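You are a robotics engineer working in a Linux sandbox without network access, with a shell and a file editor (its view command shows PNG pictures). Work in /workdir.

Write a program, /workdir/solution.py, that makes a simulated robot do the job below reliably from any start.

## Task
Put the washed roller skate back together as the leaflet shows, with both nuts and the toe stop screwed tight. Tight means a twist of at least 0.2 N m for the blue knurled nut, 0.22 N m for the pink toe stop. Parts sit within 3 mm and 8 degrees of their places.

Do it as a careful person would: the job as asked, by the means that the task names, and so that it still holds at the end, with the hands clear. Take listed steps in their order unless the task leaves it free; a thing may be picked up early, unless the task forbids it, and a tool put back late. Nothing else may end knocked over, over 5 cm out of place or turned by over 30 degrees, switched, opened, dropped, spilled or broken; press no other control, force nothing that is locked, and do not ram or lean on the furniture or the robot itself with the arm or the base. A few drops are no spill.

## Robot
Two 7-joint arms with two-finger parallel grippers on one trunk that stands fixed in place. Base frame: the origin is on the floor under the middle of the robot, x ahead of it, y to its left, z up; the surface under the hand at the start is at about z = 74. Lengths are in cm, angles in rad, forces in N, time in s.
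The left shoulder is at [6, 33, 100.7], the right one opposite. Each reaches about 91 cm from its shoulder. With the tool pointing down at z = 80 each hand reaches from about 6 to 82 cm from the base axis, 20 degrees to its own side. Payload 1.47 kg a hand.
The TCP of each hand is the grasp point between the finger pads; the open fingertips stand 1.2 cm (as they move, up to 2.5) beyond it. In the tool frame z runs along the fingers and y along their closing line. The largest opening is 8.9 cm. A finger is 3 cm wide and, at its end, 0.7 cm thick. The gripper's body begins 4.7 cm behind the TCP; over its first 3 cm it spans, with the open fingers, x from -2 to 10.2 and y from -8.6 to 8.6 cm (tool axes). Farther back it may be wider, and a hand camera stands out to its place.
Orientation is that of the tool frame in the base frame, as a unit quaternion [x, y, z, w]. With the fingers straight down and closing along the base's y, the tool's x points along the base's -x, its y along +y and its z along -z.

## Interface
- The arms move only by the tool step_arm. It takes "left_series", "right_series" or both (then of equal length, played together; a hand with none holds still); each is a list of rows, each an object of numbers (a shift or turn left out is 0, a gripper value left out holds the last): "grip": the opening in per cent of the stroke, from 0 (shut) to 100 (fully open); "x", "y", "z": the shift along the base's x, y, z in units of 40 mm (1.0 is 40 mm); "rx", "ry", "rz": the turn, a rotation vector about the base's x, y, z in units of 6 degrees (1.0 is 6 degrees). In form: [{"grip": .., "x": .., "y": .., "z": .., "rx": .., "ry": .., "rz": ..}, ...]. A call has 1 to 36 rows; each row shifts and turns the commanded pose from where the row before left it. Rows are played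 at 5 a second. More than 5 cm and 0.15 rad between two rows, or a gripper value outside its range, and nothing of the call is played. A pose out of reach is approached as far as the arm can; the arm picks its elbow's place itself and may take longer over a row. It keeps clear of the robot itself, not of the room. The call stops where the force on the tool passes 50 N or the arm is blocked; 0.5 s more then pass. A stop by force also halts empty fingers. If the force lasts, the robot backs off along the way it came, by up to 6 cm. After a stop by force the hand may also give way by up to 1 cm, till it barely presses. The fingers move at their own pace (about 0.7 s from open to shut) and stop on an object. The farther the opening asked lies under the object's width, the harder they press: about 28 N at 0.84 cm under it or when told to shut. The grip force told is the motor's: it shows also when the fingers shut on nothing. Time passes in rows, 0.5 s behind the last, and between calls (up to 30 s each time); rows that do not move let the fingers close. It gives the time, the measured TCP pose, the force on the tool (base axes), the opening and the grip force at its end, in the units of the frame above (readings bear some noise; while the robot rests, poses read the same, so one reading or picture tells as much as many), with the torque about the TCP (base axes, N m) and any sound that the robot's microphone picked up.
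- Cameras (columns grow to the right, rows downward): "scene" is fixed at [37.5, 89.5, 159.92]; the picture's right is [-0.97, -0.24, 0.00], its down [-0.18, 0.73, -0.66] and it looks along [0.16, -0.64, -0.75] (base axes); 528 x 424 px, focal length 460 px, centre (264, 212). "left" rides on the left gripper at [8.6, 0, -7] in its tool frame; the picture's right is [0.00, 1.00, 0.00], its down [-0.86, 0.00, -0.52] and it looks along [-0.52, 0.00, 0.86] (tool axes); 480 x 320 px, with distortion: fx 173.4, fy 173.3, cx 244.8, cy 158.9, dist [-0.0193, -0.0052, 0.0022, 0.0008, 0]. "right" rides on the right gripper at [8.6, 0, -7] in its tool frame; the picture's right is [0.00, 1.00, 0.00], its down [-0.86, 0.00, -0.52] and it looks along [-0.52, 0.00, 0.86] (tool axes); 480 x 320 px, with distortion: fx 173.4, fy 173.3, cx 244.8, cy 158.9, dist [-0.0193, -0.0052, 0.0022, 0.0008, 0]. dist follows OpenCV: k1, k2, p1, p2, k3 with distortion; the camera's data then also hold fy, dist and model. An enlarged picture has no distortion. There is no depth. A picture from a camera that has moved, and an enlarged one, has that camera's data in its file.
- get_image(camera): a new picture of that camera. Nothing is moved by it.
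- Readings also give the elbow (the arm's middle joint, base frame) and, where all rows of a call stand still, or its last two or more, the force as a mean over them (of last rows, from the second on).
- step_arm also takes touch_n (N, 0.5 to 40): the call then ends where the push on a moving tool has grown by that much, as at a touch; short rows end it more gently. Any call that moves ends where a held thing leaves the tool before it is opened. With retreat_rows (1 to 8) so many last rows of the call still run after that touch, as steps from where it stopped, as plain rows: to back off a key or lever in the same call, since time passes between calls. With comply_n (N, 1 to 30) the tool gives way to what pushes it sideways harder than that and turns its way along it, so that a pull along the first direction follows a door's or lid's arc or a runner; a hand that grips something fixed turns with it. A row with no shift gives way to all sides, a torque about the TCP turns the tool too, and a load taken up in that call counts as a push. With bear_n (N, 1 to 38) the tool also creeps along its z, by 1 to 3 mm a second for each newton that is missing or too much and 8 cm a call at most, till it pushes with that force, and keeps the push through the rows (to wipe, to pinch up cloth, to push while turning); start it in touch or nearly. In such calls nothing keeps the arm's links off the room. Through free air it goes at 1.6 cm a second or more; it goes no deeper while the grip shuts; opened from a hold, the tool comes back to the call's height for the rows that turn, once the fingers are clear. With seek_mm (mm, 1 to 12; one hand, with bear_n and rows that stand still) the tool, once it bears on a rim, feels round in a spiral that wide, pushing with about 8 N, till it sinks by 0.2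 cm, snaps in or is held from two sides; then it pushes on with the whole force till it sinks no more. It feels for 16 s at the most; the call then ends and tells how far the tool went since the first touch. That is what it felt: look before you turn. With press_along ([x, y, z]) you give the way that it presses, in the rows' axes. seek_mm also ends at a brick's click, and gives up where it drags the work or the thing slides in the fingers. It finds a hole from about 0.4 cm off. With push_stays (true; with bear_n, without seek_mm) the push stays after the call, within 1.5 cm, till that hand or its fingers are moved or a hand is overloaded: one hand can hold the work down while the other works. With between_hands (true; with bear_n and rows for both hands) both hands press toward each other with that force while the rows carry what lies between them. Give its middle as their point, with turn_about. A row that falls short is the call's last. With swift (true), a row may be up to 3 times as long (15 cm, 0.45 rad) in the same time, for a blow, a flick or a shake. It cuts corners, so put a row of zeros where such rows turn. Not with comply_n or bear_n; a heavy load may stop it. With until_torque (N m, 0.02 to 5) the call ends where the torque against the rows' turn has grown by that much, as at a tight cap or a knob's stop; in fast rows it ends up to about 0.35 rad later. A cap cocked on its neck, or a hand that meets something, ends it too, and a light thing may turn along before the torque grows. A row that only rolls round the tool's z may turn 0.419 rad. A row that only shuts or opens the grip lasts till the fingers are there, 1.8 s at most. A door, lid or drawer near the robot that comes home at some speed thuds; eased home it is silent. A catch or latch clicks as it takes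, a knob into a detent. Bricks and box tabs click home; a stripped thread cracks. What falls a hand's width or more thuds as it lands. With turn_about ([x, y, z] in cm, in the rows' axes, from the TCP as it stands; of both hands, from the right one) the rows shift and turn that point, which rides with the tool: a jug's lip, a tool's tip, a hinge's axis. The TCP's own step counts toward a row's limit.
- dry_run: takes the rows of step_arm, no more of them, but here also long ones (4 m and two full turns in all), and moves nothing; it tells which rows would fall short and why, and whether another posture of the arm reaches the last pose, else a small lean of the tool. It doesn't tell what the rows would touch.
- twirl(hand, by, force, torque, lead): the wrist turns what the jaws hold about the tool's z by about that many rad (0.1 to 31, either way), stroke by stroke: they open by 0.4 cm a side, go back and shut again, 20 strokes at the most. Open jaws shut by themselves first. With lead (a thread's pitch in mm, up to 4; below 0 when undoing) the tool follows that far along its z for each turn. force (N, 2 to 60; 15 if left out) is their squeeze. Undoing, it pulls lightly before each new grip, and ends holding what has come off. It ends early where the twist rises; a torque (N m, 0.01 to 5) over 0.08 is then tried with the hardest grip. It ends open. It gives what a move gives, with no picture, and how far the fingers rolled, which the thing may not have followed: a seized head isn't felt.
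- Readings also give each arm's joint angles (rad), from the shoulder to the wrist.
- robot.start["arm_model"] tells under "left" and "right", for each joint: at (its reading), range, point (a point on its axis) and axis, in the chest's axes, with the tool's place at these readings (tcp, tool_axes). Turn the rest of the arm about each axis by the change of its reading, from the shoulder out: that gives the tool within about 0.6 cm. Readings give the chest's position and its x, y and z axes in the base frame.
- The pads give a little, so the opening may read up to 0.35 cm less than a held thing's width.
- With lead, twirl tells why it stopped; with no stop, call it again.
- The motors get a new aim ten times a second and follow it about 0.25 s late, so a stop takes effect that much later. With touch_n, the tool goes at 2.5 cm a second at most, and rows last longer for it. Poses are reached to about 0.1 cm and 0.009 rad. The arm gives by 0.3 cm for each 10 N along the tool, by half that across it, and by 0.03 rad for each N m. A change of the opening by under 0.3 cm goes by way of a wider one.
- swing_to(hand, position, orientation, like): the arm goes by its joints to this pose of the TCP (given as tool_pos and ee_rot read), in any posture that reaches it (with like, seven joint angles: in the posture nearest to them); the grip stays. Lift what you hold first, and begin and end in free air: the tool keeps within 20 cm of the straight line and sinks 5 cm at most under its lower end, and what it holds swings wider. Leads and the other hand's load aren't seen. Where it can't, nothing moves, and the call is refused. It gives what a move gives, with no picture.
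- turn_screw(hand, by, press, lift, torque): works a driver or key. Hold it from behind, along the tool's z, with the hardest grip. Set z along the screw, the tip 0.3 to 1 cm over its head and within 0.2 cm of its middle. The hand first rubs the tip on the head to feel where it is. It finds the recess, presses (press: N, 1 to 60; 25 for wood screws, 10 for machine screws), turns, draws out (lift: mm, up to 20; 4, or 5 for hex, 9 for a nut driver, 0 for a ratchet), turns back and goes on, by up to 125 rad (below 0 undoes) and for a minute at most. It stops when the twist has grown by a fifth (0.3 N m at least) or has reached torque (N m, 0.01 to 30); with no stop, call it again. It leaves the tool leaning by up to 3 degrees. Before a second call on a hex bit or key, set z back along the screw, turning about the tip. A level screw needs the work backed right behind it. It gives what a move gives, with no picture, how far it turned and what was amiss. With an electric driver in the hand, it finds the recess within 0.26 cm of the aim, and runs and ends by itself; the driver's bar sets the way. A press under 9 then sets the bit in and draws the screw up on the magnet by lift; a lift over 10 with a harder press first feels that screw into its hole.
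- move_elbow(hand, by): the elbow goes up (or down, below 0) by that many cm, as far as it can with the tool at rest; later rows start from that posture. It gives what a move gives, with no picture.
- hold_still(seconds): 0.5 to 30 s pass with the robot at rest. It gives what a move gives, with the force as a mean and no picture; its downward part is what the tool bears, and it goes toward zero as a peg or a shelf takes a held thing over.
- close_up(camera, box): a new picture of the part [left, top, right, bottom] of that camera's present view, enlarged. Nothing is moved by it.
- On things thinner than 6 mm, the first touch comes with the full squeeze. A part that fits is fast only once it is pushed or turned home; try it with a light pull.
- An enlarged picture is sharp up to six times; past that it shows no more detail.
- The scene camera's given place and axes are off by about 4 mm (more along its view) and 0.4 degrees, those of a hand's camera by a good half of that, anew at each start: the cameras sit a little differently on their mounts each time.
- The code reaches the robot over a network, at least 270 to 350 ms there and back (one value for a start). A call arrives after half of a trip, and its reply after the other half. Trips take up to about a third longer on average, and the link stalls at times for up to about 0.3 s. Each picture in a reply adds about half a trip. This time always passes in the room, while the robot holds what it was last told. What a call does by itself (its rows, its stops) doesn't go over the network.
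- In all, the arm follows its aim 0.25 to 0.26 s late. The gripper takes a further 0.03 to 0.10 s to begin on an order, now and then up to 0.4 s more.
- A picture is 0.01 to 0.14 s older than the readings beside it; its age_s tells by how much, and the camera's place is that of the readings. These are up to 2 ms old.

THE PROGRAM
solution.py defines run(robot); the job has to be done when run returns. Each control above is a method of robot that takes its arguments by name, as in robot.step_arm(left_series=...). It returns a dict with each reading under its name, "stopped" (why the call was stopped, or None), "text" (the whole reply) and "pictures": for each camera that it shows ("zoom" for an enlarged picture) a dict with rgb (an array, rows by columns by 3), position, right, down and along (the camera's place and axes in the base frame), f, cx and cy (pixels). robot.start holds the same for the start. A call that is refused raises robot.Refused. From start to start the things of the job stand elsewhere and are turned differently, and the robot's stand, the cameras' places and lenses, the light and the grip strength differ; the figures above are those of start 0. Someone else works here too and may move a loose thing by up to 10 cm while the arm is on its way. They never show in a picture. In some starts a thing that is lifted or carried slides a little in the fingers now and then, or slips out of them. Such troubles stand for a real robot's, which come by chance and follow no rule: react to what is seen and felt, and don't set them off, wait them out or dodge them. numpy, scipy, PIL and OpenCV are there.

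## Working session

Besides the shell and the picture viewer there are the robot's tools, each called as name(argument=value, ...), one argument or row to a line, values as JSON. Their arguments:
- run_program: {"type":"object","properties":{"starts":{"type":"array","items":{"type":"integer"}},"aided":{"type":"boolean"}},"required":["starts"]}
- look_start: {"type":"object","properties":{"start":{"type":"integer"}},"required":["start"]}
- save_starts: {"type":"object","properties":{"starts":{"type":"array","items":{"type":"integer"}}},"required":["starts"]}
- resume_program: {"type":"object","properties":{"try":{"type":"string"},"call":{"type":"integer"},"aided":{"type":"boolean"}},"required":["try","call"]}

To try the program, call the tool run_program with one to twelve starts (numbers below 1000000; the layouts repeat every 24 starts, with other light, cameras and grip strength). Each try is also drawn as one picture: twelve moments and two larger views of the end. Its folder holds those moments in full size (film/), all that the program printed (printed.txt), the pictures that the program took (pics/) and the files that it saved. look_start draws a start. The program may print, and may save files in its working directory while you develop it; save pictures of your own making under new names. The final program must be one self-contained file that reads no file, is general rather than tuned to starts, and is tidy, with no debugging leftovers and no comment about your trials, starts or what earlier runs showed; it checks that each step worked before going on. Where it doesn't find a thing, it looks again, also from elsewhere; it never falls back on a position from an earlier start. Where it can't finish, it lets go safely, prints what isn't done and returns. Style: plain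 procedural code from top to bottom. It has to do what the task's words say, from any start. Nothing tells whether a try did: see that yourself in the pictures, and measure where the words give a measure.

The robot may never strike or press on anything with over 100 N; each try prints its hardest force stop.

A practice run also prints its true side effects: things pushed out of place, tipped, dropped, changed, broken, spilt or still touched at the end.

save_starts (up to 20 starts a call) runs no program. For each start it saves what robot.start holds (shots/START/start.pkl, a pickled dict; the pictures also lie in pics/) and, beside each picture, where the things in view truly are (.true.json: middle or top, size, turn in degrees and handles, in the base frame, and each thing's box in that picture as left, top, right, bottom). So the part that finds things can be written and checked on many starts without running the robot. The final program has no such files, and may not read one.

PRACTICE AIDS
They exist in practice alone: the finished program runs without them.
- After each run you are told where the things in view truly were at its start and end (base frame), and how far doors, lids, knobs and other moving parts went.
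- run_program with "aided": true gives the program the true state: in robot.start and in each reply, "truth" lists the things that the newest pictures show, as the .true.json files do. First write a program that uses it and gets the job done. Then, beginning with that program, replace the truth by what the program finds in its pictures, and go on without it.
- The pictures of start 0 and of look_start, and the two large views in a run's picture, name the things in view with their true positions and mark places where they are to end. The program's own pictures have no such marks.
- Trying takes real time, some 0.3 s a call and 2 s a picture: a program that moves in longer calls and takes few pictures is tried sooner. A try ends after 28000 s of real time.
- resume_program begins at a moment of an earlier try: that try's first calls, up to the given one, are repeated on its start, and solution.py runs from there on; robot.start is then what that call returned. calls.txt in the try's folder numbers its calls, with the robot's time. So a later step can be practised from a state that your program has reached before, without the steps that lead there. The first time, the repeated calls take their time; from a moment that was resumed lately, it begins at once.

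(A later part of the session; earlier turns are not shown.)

```bash
cd /workdir && cat src/70_act.py src/80_steps.py src/90_run.py
```

```text
# ---------------------------------------------------------------- handling the parts

THREAD_TRAVEL = {"stop": 0.43, "nut": 0.64}
THREAD_PITCH_MM = 1.06
TIGHTENING_TORQUE = 0.33


def feel_to(hand, goal, force, step=0.3):
    """Moves slowly toward a pose; says if it met something."""
    return bool(glide(hand, goal, step, touch_n=force))


def lift(hand, rise):
    glide(hand, shift(z=rise) @ tool_of(hand), 1.0)


def carry(hand, kind=None, held=None):
    """Makes the route planning aware of what the hand holds."""
    pieces = blocks_of(kind, held) if kind else []
    world.load[hand] = np.reshape([[*item.pose[:3, 3], item.half.max()] for item in pieces], (-1, 4))


def holding(plan):
    return (-0.6 < width_of(plan.hand) - plan.width < 0.3
            and world.reading[plan.hand + "_grip_force"] > 5)


def carried(plan):
    """The pose of the part in the fingers."""
    return tool_of(plan.hand) @ plan.held


def check_grip(plan):
    """Looks at the part in the fingers, and corrects the plan's record of how it is held."""
    kind = plan.kind
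    if not holding(plan):
        raise Trouble("the %s is not between the fingers" % kind)
    view = look(plan.hand, carried(plan)[:3, 3], size_of(kind))
    pose = view.tool @ plan.held
    across, closing, along = view.tool[:3, :3].T
    ways = ALL_WAYS if kind == "truck" else np.array(
        [[*across, 0, 0, 0], [*closing, 0, 0, 0], [*along, 0, 0, 0], [0, 0, 0, *closing / 2]])
    free, merit = best_fit(kind, [pose], [view], ways, 0.4)
    if merit < 0.6:
        pads = view.tool @ shift(z=fingertip(plan.width) - 0.6)
        guesses = [shift(z=-sag) @ pads @ spin(turn * EY) @ inv(pads) @ pose
                   for sag in (-0.3, 0.0, 0.3, 0.6) for turn in np.linspace(-0.45, 0.45, 7)]
        free, merit = best_fit(kind, guesses, [view], ways, 0.3)
    level, agreement = best_fit(kind, [pose], [view], ways[:2], 0.15)
    view.marks = [(kind, free)]
    note("in hand", kind, (inv(view.tool) @ free - plan.held)[:3, 3], np.degrees(rotvec_of(inv(view.tool) @ free @ inv(plan.held))).round(1), merit, "level", (inv(view.tool) @ level - plan.held)[:2, 3], agreement)
    if merit < 0.3:
        raise Trouble("the %s cannot be made out between the fingers" % kind)
    steady = kind != "truck" and agreement > merit - 0.15 and apart(level, pose) < 0.15
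    plan.held = inv(view.tool) @ (level if steady else free)


def sight_again(part, view):
    """Finds a part in a picture from close by. Doubt calls for an inspection, but only once."""
    fits = [(*best_fit(kind, [part.pose @ shift(z=half_height(part.kind) - half_height(kind))],
                       [view], ALL_WAYS[:2], 0.4), kind) for kind in lookalikes(part.kind)]
    seen, merit, kind = max(fits, key=lambda fit: fit[1] + 0.03 * (fit[2] == part.kind))
    view.marks = [(kind, seen)]
    note("hover", seen[:2, 3] - part.pose[:2, 3], merit)
    if kind != part.kind and merit > 0.7:
        part.kind, part.pose = kind, seen
        raise Trouble("the part has turned out to be a %s" % kind)
    if (merit < (0.45 if kind == "truck" else 0.6)
            and (part.doubted is None or apart(part.doubted, part.pose) > 0.4)):
        part.doubted, part.glimpses = part.pose, [view]
        raise Trouble("the %s is not seen where it was" % part.kind)
    return seen if kind == part.kind and merit > 0.35 else part.pose


def close_in(part, plan):
    """Brings the open fingers round a part, steering by the camera."""
    hand, part.glimpses = plan.hand, []
    for back in (1.5, 0.0):
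        seen = sight_again(part, look(hand, part.pose[:3, 3], size_of(part.kind)))
        plan.tool, part.pose = seen @ inv(part.pose) @ plan.tool, seen
        if feel_to(hand, plan.tool @ shift(z=-back), 4, 0.4):
            note("touched", tool_of(hand)[:3, 3] - plan.tool[:3, 3])
            if norm((tool_of(hand) - plan.tool)[:3, 3]) > 0.35:
                raise Trouble("the fingers met something beside the %s" % part.kind)
            lift(hand, 0.1)


def pick(part, plan):
    hand = plan.hand
    park(other(hand))
    travel(hand, plan.tool @ shift(z=-plan.back), plan.width + plan.spare)
    try:
        close_in(part, plan)
        tool = look(hand, part.pose[:3, 3], size_of(part.kind)).tool
        between = plan.held[1, 3]
        plan.held = inv(tool) @ plan.tool @ plan.held
        plan.held[1, 3] = between
        set_grip(hand, 0)
        note("gripped", (inv(tool) @ plan.tool)[:3, 3], width_of(hand), world.reading[hand + "_grip_force"])
        if not holding(plan):
            raise Trouble("the fingers missed the %s" % part.kind)
    except Trouble:
        set_grip(hand, max(plan.width + plan.spare, width_of(hand)))
        glide(hand, plan.tool @ shift(z=-plan.back), 1.5)
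        raise
    forget(part)
    lifted = shift(z=1.0) @ tool_of(hand)
    follow(hand, line(tool_of(hand), lifted, 0.5) + line(lifted, lifted @ shift(z=-plan.back), 1.2)[1:])
    carry(hand, part.kind, plan.held)
    check_grip(plan)
    carry(hand, part.kind, plan.held)


def let_go(plan, rise):
    set_grip(plan.hand, max(plan.width, width_of(plan.hand)) + 0.7)
    carry(plan.hand)
    lift(plan.hand, rise)


def put_down(part, plan):
    """Sets the part in the fingers on the table, to be taken anew."""
    tool = plan.end @ inv(plan.held)
    travel(plan.hand, shift(z=3.0) @ tool)
    touched = feel_to(plan.hand, shift(z=-0.3) @ tool, 4)
    note("put down", touched, tool_of(plan.hand)[:3, 3] - tool[:3, 3])
    part.pose, part.exact, part.weight = carried(plan), False, 9.0
    world.parts.append(part)
    let_go(plan, 4.0)


def entry_of(kind):
    """The point of a part that first meets its pin or socket."""
    return RING_TOP - 0.6 * EZ if kind == "truck" else -half_height(kind) * EZ


def way_to_go(plan, pose):
    """What it takes to bring the part in the fingers to a pose: a shift of its entry, and a turn."""
    now, entry = carried(plan), entry_of(plan.kind)
    turn = rotvec_of(pose @ inv(now)) if plan.kind == "truck" else np.cross(now[:3, 2], pose[:3, 2])
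    return place(pose, entry) - place(now, entry), turn


def line_up(plan, pose):
    """Brings the part in the fingers to a pose in free air, steering by the camera."""
    for count in range(8):
        check_grip(plan)
        miss, turn = way_to_go(plan, pose)
        note("line up", miss, np.degrees(turn).round(1))
        if norm(miss[:2]) < 0.06 + 0.01 * count and abs(miss[2]) < 0.3 and norm(turn) < 0.025:
            return
        if norm(turn) > 0.35:
            break
        tool = tool_of(plan.hand)
        lever = place(carried(plan), entry_of(plan.kind)) - tool[:3, 3]
        glide(plan.hand, nudged(tool, np.r_[miss + lever - place(spin(turn), lever), turn]), 1.0)
    raise Trouble("the %s could not be lined up with its place" % plan.kind)


def insert(plan, depth):
    """Lowers the part onto its pin or into its socket; says if it came within depth of its place."""
    for _ in range(3):
        miss = way_to_go(plan, plan.end)[0]
        touched = feel_to(plan.hand, shift(z=miss[2] - 0.5) @ tool_of(plan.hand), 5, 0.2)
        miss = way_to_go(plan, plan.end)[0]
        note("down", touched, -miss)
        if -miss[2] < depth or not holding(plan):
            return True
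        stopped = play(plan.hand, [row()] * 3, bear_n=8, seek_mm=3.5, press_along=[0, 0, -1])
        note("seek", -way_to_go(plan, plan.end)[0], stopped and stopped[28:50])
        if norm(way_to_go(plan, plan.end)[0][:2]) > 0.6:
            break
    return False


def shows(view, kind, pose, slack):
    """Whether a picture shows a part at a pose."""
    seen, merit = best_fit(kind, [pose], [view], ALL_WAYS if kind == "truck" else ALL_WAYS[:2], 0.3)
    colour = colour_share(kind, seen, [view])
    view.marks = [(kind, seen)]
    note("shows", kind, (seen - pose)[:3, 3], np.degrees(rotvec_of(seen @ inv(pose))).round(1), merit, colour)
    return (merit > 0.35 and merit + 0.5 * colour > 0.6 and norm((seen - pose)[:3, 3]) < slack
            and norm(rotvec_of(seen @ inv(pose))) < 0.12)


def check_seated(hand, kind, goal, slack=0.4):
    """Makes sure that a part is at this place on the skate, if need be from further sides."""
    pose = world.skate_for[hand] @ goal
    if shows(look(hand, pose[:3, 3], size_of(kind)), kind, pose, slack):
        return
    for tool in viewpoints(hand, pose[:3, 3]):
        travel(hand, tool, STROKE)
        if not shows(look(hand, pose[:3, 3], size_of(kind)), kind, pose, slack):
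            raise Trouble("the %s is not seen in its place" % kind)


def loose_place(kind, goal):
    """Where a part comes to rest when it is just put on."""
    return shift(z=THREAD_TRAVEL.get(kind, 0.0)) @ goal


def mount(plan):
    """Puts the part in the fingers on the skate and lets go of it."""
    rise, rest = rise_for(plan.kind, plan.goal), loose_place(plan.kind, plan.goal)
    gap = rest[2, 3] - plan.goal[2, 3]
    travel(plan.hand, shift(z=rise + 1.2) @ plan.end @ inv(plan.held))
    for _ in range(3):
        line_up(plan, shift(z=rise + 0.6) @ plan.end)
        if insert(plan, min(0.45 + gap, (rise + gap) / 2)):
            let_go(plan, rise + 1.0 + way_to_go(plan, plan.end)[0][2])
            check_seated(plan.hand, plan.kind, rest)
            return
        lift(plan.hand, rise + 0.8 + way_to_go(plan, plan.end)[0][2])
    raise Trouble("the %s does not go into its place" % plan.kind)


def centre_on(hand, kind, goal, rise):
    """Brings the open fingers round a threaded part that stands this far above its place."""
    pose = world.skate_for[hand] @ goal
    grip = pose[:3, 3] + (rise + 0.15 + fingertip(grip_width(kind))) * EZ
    for count in range(6):
        tool = look(hand, pose[:3, 3], size_of(kind)).tool
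        aim = shift(*grip) @ spin(heading(tool[:3, 0]) * EZ) @ FINGERS_DOWN
        note("centre", (aim - tool)[:3, 3])
        if norm((aim - tool)[:3, 3]) < 0.1 + 0.02 * count:
            return
        feel_to(hand, aim, 5, 0.4)
    raise Trouble("the fingers could not be set round the %s" % kind)


def twirl(hand, angle):
    """Turns the part between the fingers; gives how far they rolled and whether it is tight."""
    reply = call("twirl", hand=hand, by=angle, force=25, torque=TIGHTENING_TORQUE * (1 + (angle < 0)),
                 lead=float(np.copysign(THREAD_PITCH_MM, angle)))
    return abs(reply.get("fingers rolled", 0.0)), "rose to the torque" in (reply["stopped"] or "")


def screw_tight(part):
    """Turns a part that sits on its thread till it is tight."""
    kind, hand = part.kind, nearer_hand(part.pose[:3, 3])
    park(other(hand))
    above = (world.skate_for[hand] @ part.goal)[:3, 3] + (half_height(kind) + 4.0) * EZ
    at_hand = norm(tool_of(hand)[:3, 3] - above) < 6 and abs(joints_of(hand)[6]) < 2.5
    yaw = heading(tool_of(hand)[:3, 0] if at_hand else above - shoulder(hand))
    travel(hand, shift(*above) @ spin(yaw * EZ) @ FINGERS_DOWN, grip_width(kind) + 1.0)
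    tight, lead = False, THREAD_PITCH_MM / (20 * np.pi)
    try:
        for _ in range(8):
            centre_on(hand, kind, part.goal, max(0.05, THREAD_TRAVEL[kind] - lead * part.turned))
            rolled, tight = twirl(hand, 13.0)
            part.turned += rolled
            note("twirl", part.turned, "rose" if tight else world.reading["stopped"], tool_of(hand)[:3, 3] - (world.skate_for[hand] @ part.goal)[:3, 3], width_of(hand))
            if tight and lead * part.turned < THREAD_TRAVEL[kind] - 0.25:
                # Tight so soon, it is cocked on the thread: undo it and set it on afresh.
                twirl(hand, -part.turned - 1.0)
                feel_to(hand, shift(z=-0.5) @ tool_of(hand), 3, 0.2)
                set_grip(hand, grip_width(kind) + 1.0)
                part.turned, tight = 0.0, False
            if tight:
                break
    finally:
        lift(hand, above[2] - tool_of(hand)[2, 3])
    if not tight:
        raise Trouble("the %s does not come tight" % kind)
    check_seated(hand, kind, part.goal, 0.25)


def recover(part, plan):
    """Frees the hand after a mishap, and notes where the part has to be looked for."""
    hand = plan.hand
    if part.kind != plan.kind:
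        return
    part.exact, part.weight, part.failures = False, 9.0, part.failures + 1
    if any(known is part for known in world.parts):
        world.setbacks[hand].append(plan.tool)
        for known in world.parts:
            known.exact &= bool(apart(known.pose, part.pose) > 3 + size_of(known.kind))
        return
    for _ in range(2):
        if holding(plan):
            world.setbacks[hand].append(plan.end @ inv(plan.held))
            follow(hand, climb(hand, tool_of(hand), tool_of(hand)[2, 3] + 6))
            rest = plan_rest(sighting(part.kind, shift(*part.pose[:3, 3]) @ tipped(EX), 0), [plan])
            with suppress(Trouble):
                if rest:
                    put_down(part, rest)
                    return
    if holding(plan):
        with suppress(Trouble):
            travel(hand, plan.tool @ shift(z=-plan.back))
            feel_to(hand, plan.tool, 4)
    part.pose = carried(plan)
    over_skate = inside(block(world.skate @ shift(1.5), (13, 4.5, 0)), part.pose[:3, 3], 1.0)
    part.pose[2, 3] = SEAT_Z if over_skate and part.pose[2, 3] > SEAT_Z - 2 else BOARD_Z + 0.3
    if plan.goal is not None and apart(part.pose, plan.end) < 0.8:
        part.pose = world.skate @ loose_place(part.kind, plan.goal)
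    world.parts.append(part)
    let_go(plan, 4.0)
# ---------------------------------------------------------------- the job

FIRST_STATIONS = [(45, 30), (72, 23), (72, -17), (45, -20)]
MORE_STATIONS = [(38, -3), (42, -45), (74, -38), (70, 3), (74, 45), (42, 50)]


def learn_the_place():
    """Finds the furniture and the skate, sets the cameras right, and notes what may be parts."""
    stations = []
    for spots in (FIRST_STATIONS, MORE_STATIONS[::2], MORE_STATIONS[1::2]):
        world.skate_for = {}
        stations += tour(spots)
        if find_furniture(stations) and all(calibrate(hand) for hand in HANDS[::-1]):
            for view in sum(stations, []):
                view.pose = view.tool @ world.mount[view.hand]
            if find_furniture(stations):
                world.skate = world.skate_for["left"]
                world.parts = sightings(stations)
                return
    world.skate_for = {}
    raise Trouble("the skate and its surroundings were not made out")


def confirm(kinds):
    """Inspects the likeliest sightings till no part of these kinds is missing; says if none is."""
    for _ in range(6 + 3 * len(kinds)):
        world.parts = [part for part in world.parts if part.exact or wanted(part)]
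        likely = [part for part in world.parts
                  if not part.exact and set(lookalikes(part.kind)) & set(kinds)]
        if not likely:
            break
        inspect(max(likely, key=lambda part: min(part.weight, 0.4) + part.pose[1, 3] / 1e3).pose)
    return not any(missing(kind) for kind in kinds)


def search(kinds):
    """Looks from ever more places till all the parts of these kinds are found."""
    for station in MORE_STATIONS:
        if confirm(kinds):
            return
        note("SEARCH", [kind for kind in kinds if missing(kind)], station)
        remember(sightings(tour([station])))
    ground = TABLE_Z + 1.3 - SEAT_Z
    for spot in ((7, 0, 0), (-6, 0, 0), (12, 0, ground), (4, 6, ground), (4, -6, ground),
                 (-6, 6, ground), (-6, -6, ground), (-14, 0, ground)):
        if confirm(kinds):
            return
        note("SEARCH", [kind for kind in kinds if missing(kind)], spot)
        inspect(world.skate @ shift(*spot))
    confirm(kinds)


def carry_out(part, plan):
    note("PLAN", part.kind, part.pose[:3, 3], round(np.degrees(tilt_of(part.pose))), plan.hand, round(np.degrees(plan.lean)), plan.held[:3, 3], plan.width, plan.spare, plan.back, plan.merit, plan.end[:3, 3], round(np.degrees(tilt_of(plan.end))))
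    try:
        pick(part, plan)
        if plan.goal is None:
            put_down(part, plan)
        else:
            mount(plan)
    except Trouble as trouble:
        note("TROUBLE", trouble)
        recover(part, plan)
        raise


def make_room(part):
    """Moves a neighbour away from a part that no hand can get at."""
    part.failures += 1
    for neighbour in sorted(world.parts, key=lambda known: apart(known.pose, part.pose)):
        if (neighbour is not part and neighbour.exact
                and apart(neighbour.pose, part.pose) < 3 + size_of(part.kind) + size_of(neighbour.kind)):
            plan = plan_move(neighbour, [])
            if plan:
                carry_out(neighbour, plan)
                return
    part.exact = False
    raise Trouble("no hand can get at the %s" % part.kind)


def clear_ground():
    """Moves the parts into the open that the trucks' wheels would put out of reach."""
    wheels = [item for goal in places_of("truck") for item in blocks_of("truck", world.skate @ goal)]
    for part in list(world.parts):
        if part.exact and part.kind != "truck" and norm(from_skate(part.pose[:3, 3])) < 22:
            ways = ways_to_take(part, grip_width(part.kind), obstacles(part) + wheels)
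            plan = None if ways and best_plan(ways).merit > 0.8 else plan_move(part, [])
            if plan:
                carry_out(part, plan)


def next_part(kind):
    """The part to take next: the one nearest the skate, where room will only get scarcer."""
    confirm(KINDS)
    for _ in range(2):
        search([kind])
        known = [part for part in world.parts if part.kind == kind and part.exact]
        if known:
            return min(known, key=lambda part: norm(from_skate(part.pose[:3, 3]))
                       + 30 * max(0, part.failures - 1))
    raise DeadEnd("no %s was found" % kind)


def fill_a_place(kind, goals):
    """Brings one part a move nearer to being fixed at one of these places."""
    part = next_part(kind)
    goal = next((goal for goal in goals if tilt_of(part.pose) < 0.2 and norm(
        (world.skate @ loose_place(kind, goal) - part.pose)[:3, 3]) < 0.4), None)
    if goal is None:
        plan = plan_move(part, goals)
        if plan is None:
            make_room(part)
            return
        carry_out(part, plan)
        goal = plan.goal
    if goal is not None:
        forget(part)
        part.goal, part.pose, part.turned = goal, world.skate @ goal, 0.0
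        if kind in THREADED:
            try:
                persist(3, screw_tight, part)
            except Trouble:
                world.parts.append(sighting(kind, part.pose, 9.0))
                raise
        world.mounted.append(part)
        note("MOUNTED", kind)


def do_step(kind, goals):
    for _ in range(5 * len(goals)):
        if open_places(goals):
            fill_a_place(kind, open_places(goals))
    if open_places(goals):
        raise Trouble("the %s could not be brought to its place" % kind)


def persist(tries, action, *arguments):
    """Carries out an action, and takes it up again after a mishap."""
    for left in reversed(range(tries)):
        try:
            return action(*arguments)
        except Trouble as trouble:
            note("RETRY", action.__name__, trouble)
            if not left or isinstance(trouble, DeadEnd):
                raise
            print("Trying again:", trouble)
def begin(robot):
    start = robot.start
    world.robot, world.reading = robot, dict(start)
    world.chest = shift(*start["chest position"])
    world.chest[:3, :3] = np.array(start["chest axes"]).T
    world.arm = {hand: {key: np.array(value) for key, value in start["arm_model"][hand].items()}
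                 for hand in HANDS}
    world.lens = {hand: start["pictures"][hand] for hand in HANDS}
    world.bias = {hand: np.zeros(3) for hand in HANDS}
    world.mount = {hand: CAMERA_MOUNT for hand in HANDS}
    world.load = {hand: np.zeros((0, 4)) for hand in HANDS}
    world.tint = {hand: np.ones(3, np.float32) for hand in HANDS}
    world.setbacks = {hand: [] for hand in HANDS}
    world.skate_for = {}
    world.skate = world.leaflet = None
    world.boards, world.parts, world.mounted = [], [], []


def run(robot):
    begin(robot)
    try:
        persist(2, learn_the_place)
        persist(3, search, KINDS)
        for _, kind, goals in STEPS:
            if kind == "truck":
                persist(6, clear_ground)
            persist(9, do_step, kind, goals)
        print("The skate is put together, with the nuts and the toe stop tight.")
    except Trouble as trouble:
        print("Stopped because", trouble)
        print("Not done:", ", ".join(name for name, _, goals in STEPS if open_places(goals)))
    for hand in HANDS:
        with suppress(Trouble):
            park(hand)
```

```bash
cd /workdir && cat src/50_parts.py
```

```text
# ---------------------------------------------------------------- what is in the way

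def blocks_of(kind, pose, margin=0.0):
    found = [block(pose @ piece.pose @ shift(z=(piece.low + piece.high) / 2),
                   margin + np.array([piece.radius, piece.radius, (piece.high - piece.low) / 2]), True)
             for piece in SHAPES[kind]]
    if kind == "truck":
        found.append(block(pose @ shift(0.7, 0, -0.8), margin + np.array([1.7, 2.6, 1.3])))
    return found


def skate_blocks():
    """The skate on its stand, with what has been put on it."""
    boxes = [((2.0, 0, -1.2), (12.2, 2.0, 0.3)), ((-1.5, 0, -7.6), (5.5, 3.5, 6.4)),
             ((-11, 0, -11), (1.0, 0.8, 3.0)), ((0, 0, -14.5), (10.05, 5.05, 0.5))]
    drums = [((-7, 0, -6.7), (3.7, 3.7, 5.5)), ((6.7, 0, -4.7), (4.8, 4.8, 3.5)),
             ((10.3, 0, -4.2), (3.7, 3.7, 3.0))]
    drums += [((x, y, -13.8), (0.65, 0.65, 0.2)) for x in (-8.7, 8.7) for y in (-3.65, 3.65)]
    found = blocks_of("skate", world.skate)[:5]
    drums += [((x, 0, -0.5), (1.3, 1.3, 0.45)) for x in (KINGPIN_X, -KINGPIN_X, STUD_X)]
    found += [block(world.skate @ shift(*middle), half) for middle, half in boxes]
    found += [block(world.skate @ shift(*middle), half, True) for middle, half in drums]
    return found + [item for part in world.mounted for item in blocks_of(part.kind, part.pose)]


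def pegs():
    """The tops of the parts board's pegs."""
    return [world.boards[0].pose @ shift(x, y, 0.5 + PEG_Z - BOARD_Z)
            for x, y in product((-9.3, -3.1, 3.1, 9.3), (-7.6, 0, 7.6))]


def furniture():
    if not world.skate_for:
        return [block(shift(62, 0, 84), (18, 60, 10))]
    found = skate_blocks() + [world.leaflet]
    found += [block(item.pose, item.half + [0.2, 0.2, 0]) for item in world.boards]
    found += [block(peg @ shift(z=-0.5), (0.5, 0.5, 0.35), True) for peg in pegs()]
    return found + [block(world.boards[1].pose @ shift(x, 0, 1.6), (1.3, 1.3, 1.1), True)
                    for x in (-2.5, 2.5)]


def obstacles(but=None):
    found = furniture()
    for part in world.parts:
        if part is not but and (part.exact or part.weight > 0.2):
            found += blocks_of(part.kind, part.pose, 0 if part.exact else 0.5)
    return found


def in_sight(eyes, point, blocks):
    """By how much the line from each eye to a point passes the blocks."""
    rays = unit(eyes - point)
    return gaps(point + np.arange(3.0, 30)[:, None] * rays[:, None], 0, blocks)


def viewpoints(hand, point, count=2):
    """Tool poses above the skate's height that show a point well, each from another side."""
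    ahead = heading(point - shoulder(hand))
    spots = np.vstack([circle(16) * radius for radius in (4, 9, 14, 20, 27, 35)]) + point
    tools = np.array([camera_pose((x, y, SEAT_Z + 22), 0, ahead) for x, y, _ in spots])
    cameras = tools @ CAMERA_MOUNT
    joints, reached = solve_arm(hand, tools)
    tall = furniture()
    local = place(inv(cameras), point[None])[:, 0]
    merit = np.minimum(in_sight(cameras[:, :3, 3], point, tall), 2.0) - 0.06 * norm(local, axis=1)
    merit -= 5 * (local[:, 1] > 0.4 * local[:, 2]) + 5 * (local[:, 1] < -0.8 * local[:, 2])
    merit -= 5 * ((local[:, 1] > -0.02 * local[:, 2]) & (abs(local[:, 0]) > 0.2 * local[:, 2]))
    merit[~reached | (hand_gaps(tools, hand_balls(STROKE), tall) < 2)] = -np.inf
    rays, chosen = unit(cameras[:, :3, 3] - point), []
    for _ in range(count):
        if merit.max() > -6:
            chosen.append(tools[merit.argmax()])
            merit = merit - 6 * np.maximum(0, 0.6 - norm(rays - rays[merit.argmax()], axis=1))
    return chosen


def nearer_hand(point):
    return min(HANDS, key=lambda hand: norm(point - shoulder(hand)))


# ---------------------------------------------------------------- finding the parts

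SMALL_PARTS = ("stop", "cone", "nut", "barrel", "washer", "cup")
KINDS = SMALL_PARTS + ("truck",)
REVERSIBLE = ("washer", "barrel")
ALL_WAYS = np.diag([1, 1, 1, 0.5, 0.5, 0.5])


def radius_of(kind):
    return SHAPES[kind][0].radius


def half_height(kind):
    return SHAPES[kind][0].high


def corners(item, margin=0.0):
    rim = circle(12) if item.round else np.array([[1, 1, 0], [1, -1, 0], [-1, -1, 0], [-1, 1, 0]])
    return place(item.pose, np.vstack([rim + EZ, rim - EZ]) * (item.half + margin))


def sighting(kind, pose, weight):
    """Something that may be a part, with a weight for how likely that is."""
    return SimpleNamespace(kind=kind, pose=pose, weight=weight, exact=False,
                           failures=0, doubted=None, glimpses=[])


def uncovered(views, z, blocks):
    """The plan view of a station, less what these blocks cover."""
    flat, eye = plan_view(views, z), views[0].pose[:3, 3]
    for item in blocks:
        rays = corners(item, 0.15) - eye
        shadow = eye + rays * (z - eye[2]) / np.minimum(rays[:, 2:], -1)
        cells = np.int32(np.round((shadow[:, :2] - MAP[0, 0]) / MAP_STEP))
        cv2.fillConvexPoly(flat, cv2.convexHull(cells), (0, 0, 0))
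    return flat


def open_ground(views, z):
    flat = uncovered(views, z, skate_blocks() + [world.leaflet])
    return flat * inside(world.table, MAP, -1.5)[..., None]


def wheel_pairs(orange, z):
    """The trucks that would explain a map of orange."""
    found, orange = [], np.float32(orange[::2, ::2])
    grid = 2 * (MAP[:45, :45] - MAP[22, 22])
    for _ in range(2):
        best = 0.3, None
        for yaw in np.arange(0, np.pi, np.pi / 24):
            x, y = np.moveaxis(abs(grid @ spin(yaw * EZ)[:2, :2]), -1, 0)
            wheels = (x < 2.5) & (abs(y - WHEEL_Y) < 1.5)
            between = (x < 2.5) & (y < 2)
            kernel = np.float32(wheels / wheels.sum() - 0.5 * between / between.sum())
            one = kernel * (grid @ spin(yaw * EZ)[:2, 1] > 0)
            merit = 2 * np.minimum(cv2.filter2D(orange, -1, one), cv2.filter2D(orange, -1, kernel - one))
            _, top, _, (column, line_) = cv2.minMaxLoc(cv2.GaussianBlur(merit, (0, 0), 1))
            if top > best[0]:
                best = top, shift(*MAP[2 * line_, 2 * column], z) @ spin(yaw * EZ)
        if best[1] is not None:
            found.append(sighting("truck", best[1], 1.0))
            orange = orange * ~inside(block(best[1], (3.2, 7.3, 0)), MAP[::2, ::2])
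    return found


def patches(flat, z, eye):
    """What has the colour and about the size of a small part in a plan view."""
    masks, found = colour_masks(flat), []
    clutter = flat.any(2) & ~masks["wood"] & ~masks["board"]
    for kind in SMALL_PARTS:
        mask = cv2.medianBlur(np.uint8(masks[kind]), 3)
        _, labels, stats, _ = cv2.connectedComponentsWithStats(mask)
        for label, (_, _, wide, high, area) in enumerate(stats):
            share = area * MAP_STEP ** 2 / (np.pi * radius_of(kind) ** 2)
            if share < 0.25 or max(wide, high) * MAP_STEP > 2 * radius_of(kind) + 3.5:
                continue
            patch = np.uint8(labels == label)
            rim = cv2.dilate(patch, np.ones((7, 7))) > cv2.dilate(patch, np.ones((3, 3)))
            pose = shift(*MAP[patch > 0].mean(0), z)
            steep = unit(eye - pose[:3, 3])[2]
            alone = 1 - clutter[rim].mean() * (kind == "cup")
            found.append(sighting(kind, pose, (min(share, 1.0) * steep * alone ** 2) ** 2))
    return found


def sightings(stations):
    """The rough places of all that may be a part on the table."""
    found, orange, seen = [], 0.0, 0.0
    for views in stations:
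        found += patches(open_ground(views, BOARD_Z + 0.3), BOARD_Z + 0.3, views[0].pose[:3, 3])
        flat = open_ground(views, TABLE_Z + 3.5)
        steep = flat.any(2) / (400 + ((MAP - views[0].pose[:2, 3]) ** 2).sum(2)) ** 2
        orange, seen = orange + steep * colour_masks(flat)["truck"], seen + steep
    merged = wheel_pairs(orange / (seen + 1e-12), TABLE_Z + 3.5)
    hangers = [block(truck.pose, (3.2, 7.5, 0)) for truck in merged]
    for part in sorted(found, key=lambda part: (part.kind == "cup", -part.weight)):
        if part.kind == "cup" and any(inside(hanger, part.pose[:3, 3]) for hanger in hangers):
            part.weight /= 5
        same = [known for known in merged if alike(known, part, 2.3)]
        if same:
            same[0].weight += part.weight
        elif all(apart(known.pose, part.pose) > radius_of(known.kind) + 0.4 for known in merged):
            merged.append(part)
    return [part for part in merged if part.weight > 0.08]


def strays(view):
    """The rough places of all that may be a loose part on top of the skate."""
    small, trucks = [], []
    for part in world.mounted:
        (trucks if part.kind == "truck" else small).extend(blocks_of(part.kind, part.pose))
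    sole = block(world.skate @ shift(1.5), (13, 4.5, 0))
    low = uncovered([view], SEAT_Z, small) * inside(sole, MAP)[..., None]
    high = colour_masks(uncovered([view], SEAT_Z + 3, trucks))["truck"] * inside(sole, MAP, 6)
    found = patches(low, SEAT_Z, view.pose[:3, 3]) + wheel_pairs(high, SEAT_Z + 3)
    return [part for part in found if missing(part.kind) or wanted(part) and part.weight > 0.3]


def apart(one, another):
    return norm(one[:2, 3] - another[:2, 3])


def lookalikes(kind):
    """From afar, a washer in glare looks like a yellow cushion."""
    return REVERSIBLE if kind in REVERSIBLE else (kind,)


def alike(one, another, distance):
    return (one.kind in lookalikes(another.kind) and apart(one.pose, another.pose) < distance
            and abs(one.pose[2, 3] - another.pose[2, 3]) < 6)


def blob_middle(kind, point, views):
    """Where the rays through the middles of a part's colour patches meet."""
    matrix, vector = 0.001 * np.eye(3), 0.001 * point
    for view in views:
        masks = colour_masks(view.rgb)
        mask = np.any([masks[key] for key in lookalikes(kind)], 0)
        mask = cv2.morphologyEx(np.uint8(mask), cv2.MORPH_OPEN, np.ones((5, 5)))
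        scale = view.f / place(inv(view.pose), point)[2]
        shapes = [cv2.moments(cv2.convexHull(edge))
                   for edge in cv2.findContours(mask, cv2.RETR_EXTERNAL, cv2.CHAIN_APPROX_SIMPLE)[0]]
        middles = [np.array([m["m10"], m["m01"]]) / m["m00"] for m in shapes
                   if 0.5 < m["m00"] / (np.pi * (scale * radius_of(kind)) ** 2) < 4]
        middles = [m for m in middles if norm(m - project(view, point)) < 2.5 * scale]
        if middles:
            middle = min(middles, key=lambda m: norm(m - project(view, point)))
            ray = unit(on_level(view, middle, TABLE_Z) - view.pose[:3, 3])
            across = np.eye(3) - np.outer(ray, ray)
            matrix, vector = matrix + across, vector + across @ view.pose[:3, 3]
    return np.linalg.solve(matrix, vector)


def best_fit(kind, guesses, views, freedoms, reach):
    """Refines each guess; gives the best pose and its support. reach is in cm."""
    scale = np.mean([view.f / norm(view.pose[:3, 3] - guesses[0][:3, 3]) for view in views])
    poses = [refine(kind, guess, views, freedoms, reach * scale) for guess in guesses]
    poses = sorted(poses, key=lambda pose: -support(kind, pose, views))[:3]
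    poses = [refine(kind, pose, views, freedoms, reach * scale / 2) for pose in poses]
    return max(((pose, support(kind, pose, views)) for pose in poses), key=lambda entry: entry[1])


def lowest_point(kind, pose):
    points = np.vstack([place(pose @ piece.pose, radius * circle(36) + z * EZ)
                        for piece in SHAPES[kind] for radius, z in piece.profile])
    return points[points[:, 2].argmin()]


def levels_under(point):
    """The heights of what may bear a part that lies at this point."""
    raised = world.boards + [block(world.skate, (10, 5, 0))]
    levels = [BOARD_Z] * any(inside(item, point, 0.7) for item in raised)
    levels += [TABLE_Z] * (not any(inside(item, point, -0.7) for item in raised))
    return levels


def on_peg(pose):
    return any(apart(peg, pose) < 0.8 for peg in pegs()) and pose[2, 3] < PEG_Z + 2


def grounded(kind, pose, view):
    """The pose moved along the line of sight till the part rests on what is under it."""
    low = lowest_point(kind, pose)
    if abs(pose[2, 2]) < 0.99:
        levels = levels_under(low)
    else:
        levels = levels_under(pose[:3, 3]) + [PEG_Z] * int(on_peg(pose))
    change = min((level - low[2] for level in levels), key=abs)
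    if abs(change) > 0.6:
        return pose
    middle = on_level(view, project(view, pose[:3, 3]), pose[2, 3] + change)
    return shift(*middle - pose[:3, 3]) @ pose


def locate(kind, rough, views):
    """The pose of a part that lies anyhow near a rough place, and its support."""
    if kind == "truck":
        axle, _ = best_fit("wheels", [nudged(rough, np.r_[0, 0, z, roll * rough[:3, 0]])
                                      for z in (-0.4, 0.6) for roll in (-0.2, 0, 0.2)],
                           views, ALL_WAYS, 1.0)
        return best_fit(kind, [axle @ spin(pitch * EY) @ spin(half * EZ) for half in (0, np.pi)
                               for pitch in np.arange(14) * np.pi / 7], views, ALL_WAYS, 0.5)
    middle = shift(*blob_middle(kind, rough[:3, 3], views))
    axes = [EZ, -EZ] + [np.sin(tilt) * way + np.cos(tilt) * EZ for tilt, count in
                        ((0.6, 6), (1.1, 9), (1.6, 12), (2.1, 9), (2.6, 5)) for way in circle(count)]
    pose, _ = best_fit(kind, [middle @ tipped(axis) for axis in axes], views, ALL_WAYS, 0.35)
    pose, merit = best_fit(kind, [pose, pose @ spin(np.pi * EX)], views, ALL_WAYS, 0.2)
    if kind in REVERSIBLE and pose[2, 2] < 0:
        pose = pose @ spin(np.pi * EX)
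    fits = [(merit - (abs(pose[2, 2]) > 0.985), merit, pose)]
    stands = [shift(*on_level(views[0], project(views[0], pose[:3, 3]), z + half_height(kind)))
              for z in (TABLE_Z, BOARD_Z, PEG_Z)] + [shift(*pose[:3, 3])]
    for up, bonus in ((EZ, 0.11), (-EZ, 0.08))[:1 if kind in REVERSIBLE else 2]:
        pose, merit = best_fit(kind, [stand @ tipped(up) for stand in stands], views, ALL_WAYS[:3], 0.2)
        fits.append((merit + bonus, merit, pose))
    _, merit, pose = max(fits, key=lambda fit: fit[0])
    return grounded(kind, pose, views[0]), merit


def colour_share(kind, pose, views):
    """How much of what lies within a small part's outline has the part's colour."""
    hits = []
    for view in views:
        area = np.zeros(view.rgb.shape[:2], np.uint8)
        cv2.fillConvexPoly(area, cv2.convexHull(np.int32(drawn(kind, pose, view)[1])), 1)
        hits.append((colour_masks(view.rgb)[kind] * area).sum() / max(1, area.sum()))
    return np.mean(hits)


def missing(kind):
    """Whether fewer parts of a kind are known than are still needed."""
    known = [part for part in world.parts if part.kind == kind and part.exact and part.failures < 5]
    return len(open_places(places_of(kind))) > len(known)


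def wanted(part):
    return any(missing(kind) for kind in lookalikes(part.kind))


def identify(part, views):
    """Settles what a sighting is and just how it lies; says if it is a part at all."""
    fits = []
    for kind in lookalikes(part.kind):
        pose, merit = locate(kind, part.pose, views)
        colour = colour_share(kind, pose, views)
        note("  identify", kind, part.weight, pose[:3, 3], round(np.degrees(tilt_of(pose))), merit, colour)
        if merit + 0.3 * colour > 0.6 and apart(pose, part.pose) < 3.5 and pose[2, 3] > TABLE_Z:
            expected = missing(kind) + 2 * (kind == "washer" and on_peg(pose))
            fits.append((merit + 0.3 * colour + 0.08 * expected, kind, pose))
    if fits:
        _, part.kind, part.pose = max(fits, key=lambda fit: fit[0])
        part.exact = True
        for view in views: view.marks = [(part.kind, part.pose)]
    return bool(fits)


def forget(part):
    world.parts = [known for known in world.parts if known is not part]


def remember(found):
    """Adds the sightings that are new; gives them."""
    new = [part for part in found
           if not any(alike(known, part, size_of(part.kind) / 2) for known in world.parts)]
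    world.parts += new
    return new


def size_of(kind):
    return 9.0 if kind == "truck" else radius_of(kind) + 1.8


def well_shown(part, views):
    point = part.pose[:3, 3]
    eyes = np.array([view.pose[:3, 3] for view in views])
    return in_sight(eyes, point, furniture()).min() > 0.7 and all(
        in_frame(view, project(view, point), 40) and not behind_gripper(view, project(view, point))
        for view in views)


def is_double(part):
    """Whether a part is one that is already known."""
    return (any(known is not part and known.exact and alike(known, part, 1.0) for known in world.parts)
            or any(norm((known.pose - part.pose)[:3, 3]) < 0.55 for known in world.mounted))


def inspect(spot):
    """Looks closely, from two sides, at the doubtful parts round a spot."""
    point = spot[:3, 3].copy()
    hand, views = nearer_hand(point), {}
    park(other(hand))
    near = [part for part in world.parts
            if not part.exact and apart(part.pose, spot) < 7 + size_of(part.kind)]
    for count, tool in enumerate(viewpoints(hand, point)):
        travel(hand, tool, STROKE)
        if count == 0 or not near:
            view = look(hand, point, 16)
            near += remember(sightings([[view]]) + (strays(view) if point[2] > SEAT_Z - 3 else []))
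        for part in near:
            views.setdefault(id(part), []).append(look(hand, part.pose[:3, 3], size_of(part.kind)))
    note("inspect", point, hand, len(near))
    for part in near:
        pair = views.get(id(part), [])
        if norm(part.pose[:3, 3] - point) < 0.1 or len(pair) > 1 and well_shown(part, pair):
            if not pair or not identify(part, pair + part.glimpses) or is_double(part):
                forget(part)
```

```bash
cd /workdir && cat t11.py t12.py t10.py hooks.py rep.py dev_solution.py ed.py
```

```text
from hooks import *
lib.note=lambda *w:print(fmt(w))
def load(d,n): vars(world).update(pickle.load(open(f'/workdir/runs/{d}/state_{n}.pkl','rb')))
def why(p):
    kind=p.kind; w=grip_width(kind); G,leans,merits=map(np.array,zip(*(truck_grips(w) if kind=='truck' else small_grips(kind,w)))); blocks=obstacles(p)
    poses=same_poses(kind,p.pose if tilt_of(p.pose)<2.1 else p.pose@spin(np.pi*EX))
    T=(poses@G[:,None]).reshape(-1,4,4); L=np.repeat(leans,len(poses))
    balls=np.vstack([hand_balls(w+.7),hand_balls(w+.3)]); g=hand_gaps(T,balls,blocks); f=hand_gaps(T,balls[balls[:,3]<1],blocks)
    up=np.min([hand_gaps(shift(z=z)@T@shift(z=-3.5),balls,blocks) for z in (0,2,4,7,10,14)],0)
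    for h in HANDS:
        J,r=solve_arm(h,T); ag=gaps(*arm_balls(h,J),blocks)
        print(h,[(round(np.degrees(l)),*[int((m&(L==l)).sum()) for m in (f>.06,g>.06,(g>.06)&r&(ag>.5),(g>.06)&r&(ag>.5)&(up>.06))]) for l in np.unique(L) if ((f>.06)&(L==l)).any()])
    k=f>.06; print(g[k],up[k])
if __name__=='__main__':
    load('017_start7',442); print([(p.kind,p.pose[:3,3],p.exact,round(p.weight,2)) for p in world.parts])
    p=sighting('washer',shift(50.54,-6.41,74.2),1); p.exact=True; why(p); print(place(world.boards[0].back,p.pose[:3,3]),world.boards[0].half)
from t11 import *
import glob
lib.note=lambda *w:0
d=sys.argv[1]; n=[int(l.split()[4]) for l in open(f'runs/{d}/log.txt') if '== call' in l and sys.argv[2] in l][int(sys.argv[3])]
load(d,n); world.parts=[]; kind=sys.argv[2]; print(d,kind,len(world.mounted),world.skate[:2,3])
t0=time.time()
for y in (12,10,8,6.5,-6.5,-8,-10):
    r=''
    for x in (-13,-8,-3,2,7,12):
        c=place(world.skate,[x,y,0]); lv=levels_under(c)[0]
        p=sighting(kind,shift(c[0],c[1],lv+half_height(kind)),1); w=ways_to_take(p,grip_width(kind),obstacles())
        r+=f'{best_plan(w).merit:5.1f}' if w else '    -'
    print(f'{y:5}',r,flush=True)
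print(time.time()-t0)
from hooks import *
rng=np.random.default_rng(0)
def setup(s):
    D=loadrun(f'013_start{s}'); world.parts=[]; world.mounted=[]; [setattr(v,"pose",v.tool@world.mount[v.hand]) for v in sum(D["stations"],[])]; sk=world.skate; find_furniture(D["stations"]); world.skate=sk
    for t,V in D['parts']:
        k=KIND[t['name']]; c=np.array(t['centre'])
        p=SimpleNamespace(kind=k,pose=shift(*(c[:2]+rng.normal(0,.4,2)),75.3),exact=False,weight=1,V=V,t=t)
        if k=='truck': p.pose=min([f for f in sightings([[v] for v in V]) if f.kind=='truck'],key=lambda f:apart(f.pose,p.pose)).pose
        ok=identify(p,V); world.parts.append(p)
    return D
def mapdraw(D,i):
    im=u8(plan_view(D['stations'][i],75))
    for b in obstacles():
        c=np.int32((corners(b)[:,:2]-MAP[0,0])/MAP_STEP); cv2.polylines(im,[cv2.convexHull(c)],True,(0,255,0),1)
    return top(im)[50:400,200:650]
if __name__=='__main__':
    D=setup(13); p=[p for p in world.parts if p.kind=='cone' and p.pose[0,3]>60][0]; print(p.t,p.pose[:3],world.skate[:3,3])
    ims=[over(v,[('cone',p.pose)]) for v in p.V]+[mapdraw(D,1)]
    D=setup(7); p=[p for p in world.parts if p.kind=='truck' and p.pose[0,3]>70][0]; print(p.t,p.pose[:3],world.skate[:3,3],world.leaflet.pose[:3,3]); ims.append(mapdraw(D,1))
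    save('a.png',ims,2)
from dbg import *
import os
LOG=[]; TRUTH=[]
KIND={'brass washer':'washer','pivot cup':'cup','yellow barrel cushion':'barrel','red cone cushion':'cone','wheeled truck':'truck','blue knurled nut':'nut','pink toe stop':'stop'}
_p=lib.picture; _c=lib.call
def pic(h,b):
    v=_p(h,b); LOG.append(v); v.clock=world.reading['clock']
    if len(LOG)>150: LOG[-100]=small(LOG[-100])
    return v
def small(v):
    return v if hasattr(v,'jpg') else SimpleNamespace(**{**vars(v),'rgb':None,'jpg':cv2.imencode('.jpg',u8(v.rgb*.7+.5),[cv2.IMWRITE_JPEG_QUALITY,98,cv2.IMWRITE_JPEG_SAMPLING_FACTOR,cv2.IMWRITE_JPEG_SAMPLING_FACTOR_444])[1]})
def call(name,**a):
    r=_c(name,**a)
    if r.get('truth') and name=='close_up': TRUTH.append((len(LOG),r['truth']))
    if name!='close_up': open('replies.txt','a').write(f"--- {name} { {k:v for k,v in a.items() if 'series' not in k} }\n{r['text']}\n")
    return r
def fmt(w):
    if isinstance(w,(tuple,list)): return ' '.join(map(fmt,w))
    if isinstance(w,np.ndarray): return '['+' '.join(f'{x:.2f}'.replace('0.','.',1) if abs(x)<1 else f'{x:.2f}'.rstrip('0').rstrip('.') for x in w.ravel())+']'
    if isinstance(w,(float,np.floating)): return f'{w:.2f}'
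    return str(w).replace('\n',' ')
def note(*w): open('log.txt','a').write(f"{world.reading['clock']:.0f} #{len(LOG)-1} {fmt(w)}\n")
lib.picture=picture=pic; lib.call=call; lib.note=note
def dump(out={},name='data.pkl'):
    out['world']={k:v for k,v in vars(world).items() if k not in('robot',)}; out['world']['reading']={k:v for k,v in world.reading.items() if k!='pictures'}
    out['truth']=TRUTH; out['log']=[small(v) for v in LOG]
    pickle.dump(out,open(name,'wb'))
def getlog(d):
    D=pickle.load(open(f'/workdir/runs/{d}/data.pkl','rb')); vars(world).update(D['world']); return D['log']
def full(v):
    v.rgb=cv2.imdecode(v.jpg,1)/np.float32(.7); return v
def show(d,idx,ncols=3,scale=1,name='a.png'):
    L=getlog(d); save(name,[text(over(full(L[i]),getattr(L[i],'marks',[])),f'#{i}') for i in idx],ncols,scale)
N=[0]
_c2=lib.call
def call2(name,**a): N[0]+=1; return _c2(name,**a)
lib.call=call2
_m=lib.fill_a_place
def fill_a_place(kind,goals):
    w={k:v for k,v in vars(world).items() if k!='robot'}; w['reading']={k:v for k,v in world.reading.items() if k!='pictures'}
    pickle.dump(w,open(f'state_{N[0]}.pkl','wb')); note('== call',N[0],kind); return _m(kind,goals)
lib.fill_a_place=fill_a_place
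def resume(robot,d,n):
    vars(world).update(pickle.load(open(f'/workdir/runs/{d}/state_{n}.pkl','rb'))); world.robot=robot; world.reading.update(robot.start); N[0]=n

def finale():
    try:
        T=world.robot.get_image(camera='scene').get('truth') or []
        json.dump(T,open('end.json','w'))
    except Exception as e: note('finale',e)
def guarded(f,*a):
    import traceback,builtins
    lib.print=lambda *w: note('PRINT',*w) if not str(w[0]).startswith('Trying') else 0
    try: f(*a)
    except Exception: note('CRASH',traceback.format_exc()[-900:])
    finale(); dump()
def rest_of_job():
    try:
        for _, kind, goals in STEPS:
            if kind=='truck' and open_places(goals): persist(6, clear_ground)
            persist(9, do_step, kind, goals)
    except Trouble as t: note('PRINT stopped',t)
    for h in HANDS: park(h)
import sys,glob,json,re,os
import numpy as np
for d in sorted(glob.glob(f'/workdir/runs/{sys.argv[1]}_start*'),key=lambda d:int(d.split('start')[1])):
    L=open(d+'/log.txt').read().splitlines()
    print(d.split('/')[-1],'t',L[-1].split()[0],'mounted',sum('MOUNTED' in l for l in L),'seeks',sum(' seek ' in l for l in L),'rests',sum('put down' in l for l in L),'search',sum('SEARCH' in l for l in L),'twirl',[l.split()[3] for l in L if 'twirl' in l and 'rose' in l])
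    for l in L:
        if re.search('RETRY|CRASH|PRINT (Stop|Not|stop)',l): print('    ',l[:900 if 'CRASH' in l else 130].replace('RETRY ','').replace('do_step ',''))
import sys; sys.path.insert(0,'/workdir')
import hooks, lib
def run(robot):
    hooks.guarded(lib.run, robot)
def sub(f,a,b):
    p='/workdir/src/'+[n for n in __import__('os').listdir('/workdir/src') if n.startswith(str(f))][0]
    s=open(p).read(); assert s.count(a)==1,(f,s.count(a),a); open(p,'w').write(s.replace(a,b))
def fn(f,name,new):
    import re
    p='/workdir/src/'+[n for n in __import__('os').listdir('/workdir/src') if n.startswith(str(f))][0]
    s=open(p).read(); m=re.search(r'^def '+name+r'\(.*?(?=\n\n\n|\Z)',s,re.S|re.M); assert m,name
    open(p,'w').write((s[:m.start()]+new.strip('\n')+s[m.end():]).replace('\n'*6,'\n'*3).rstrip('\n')+'\n')
```

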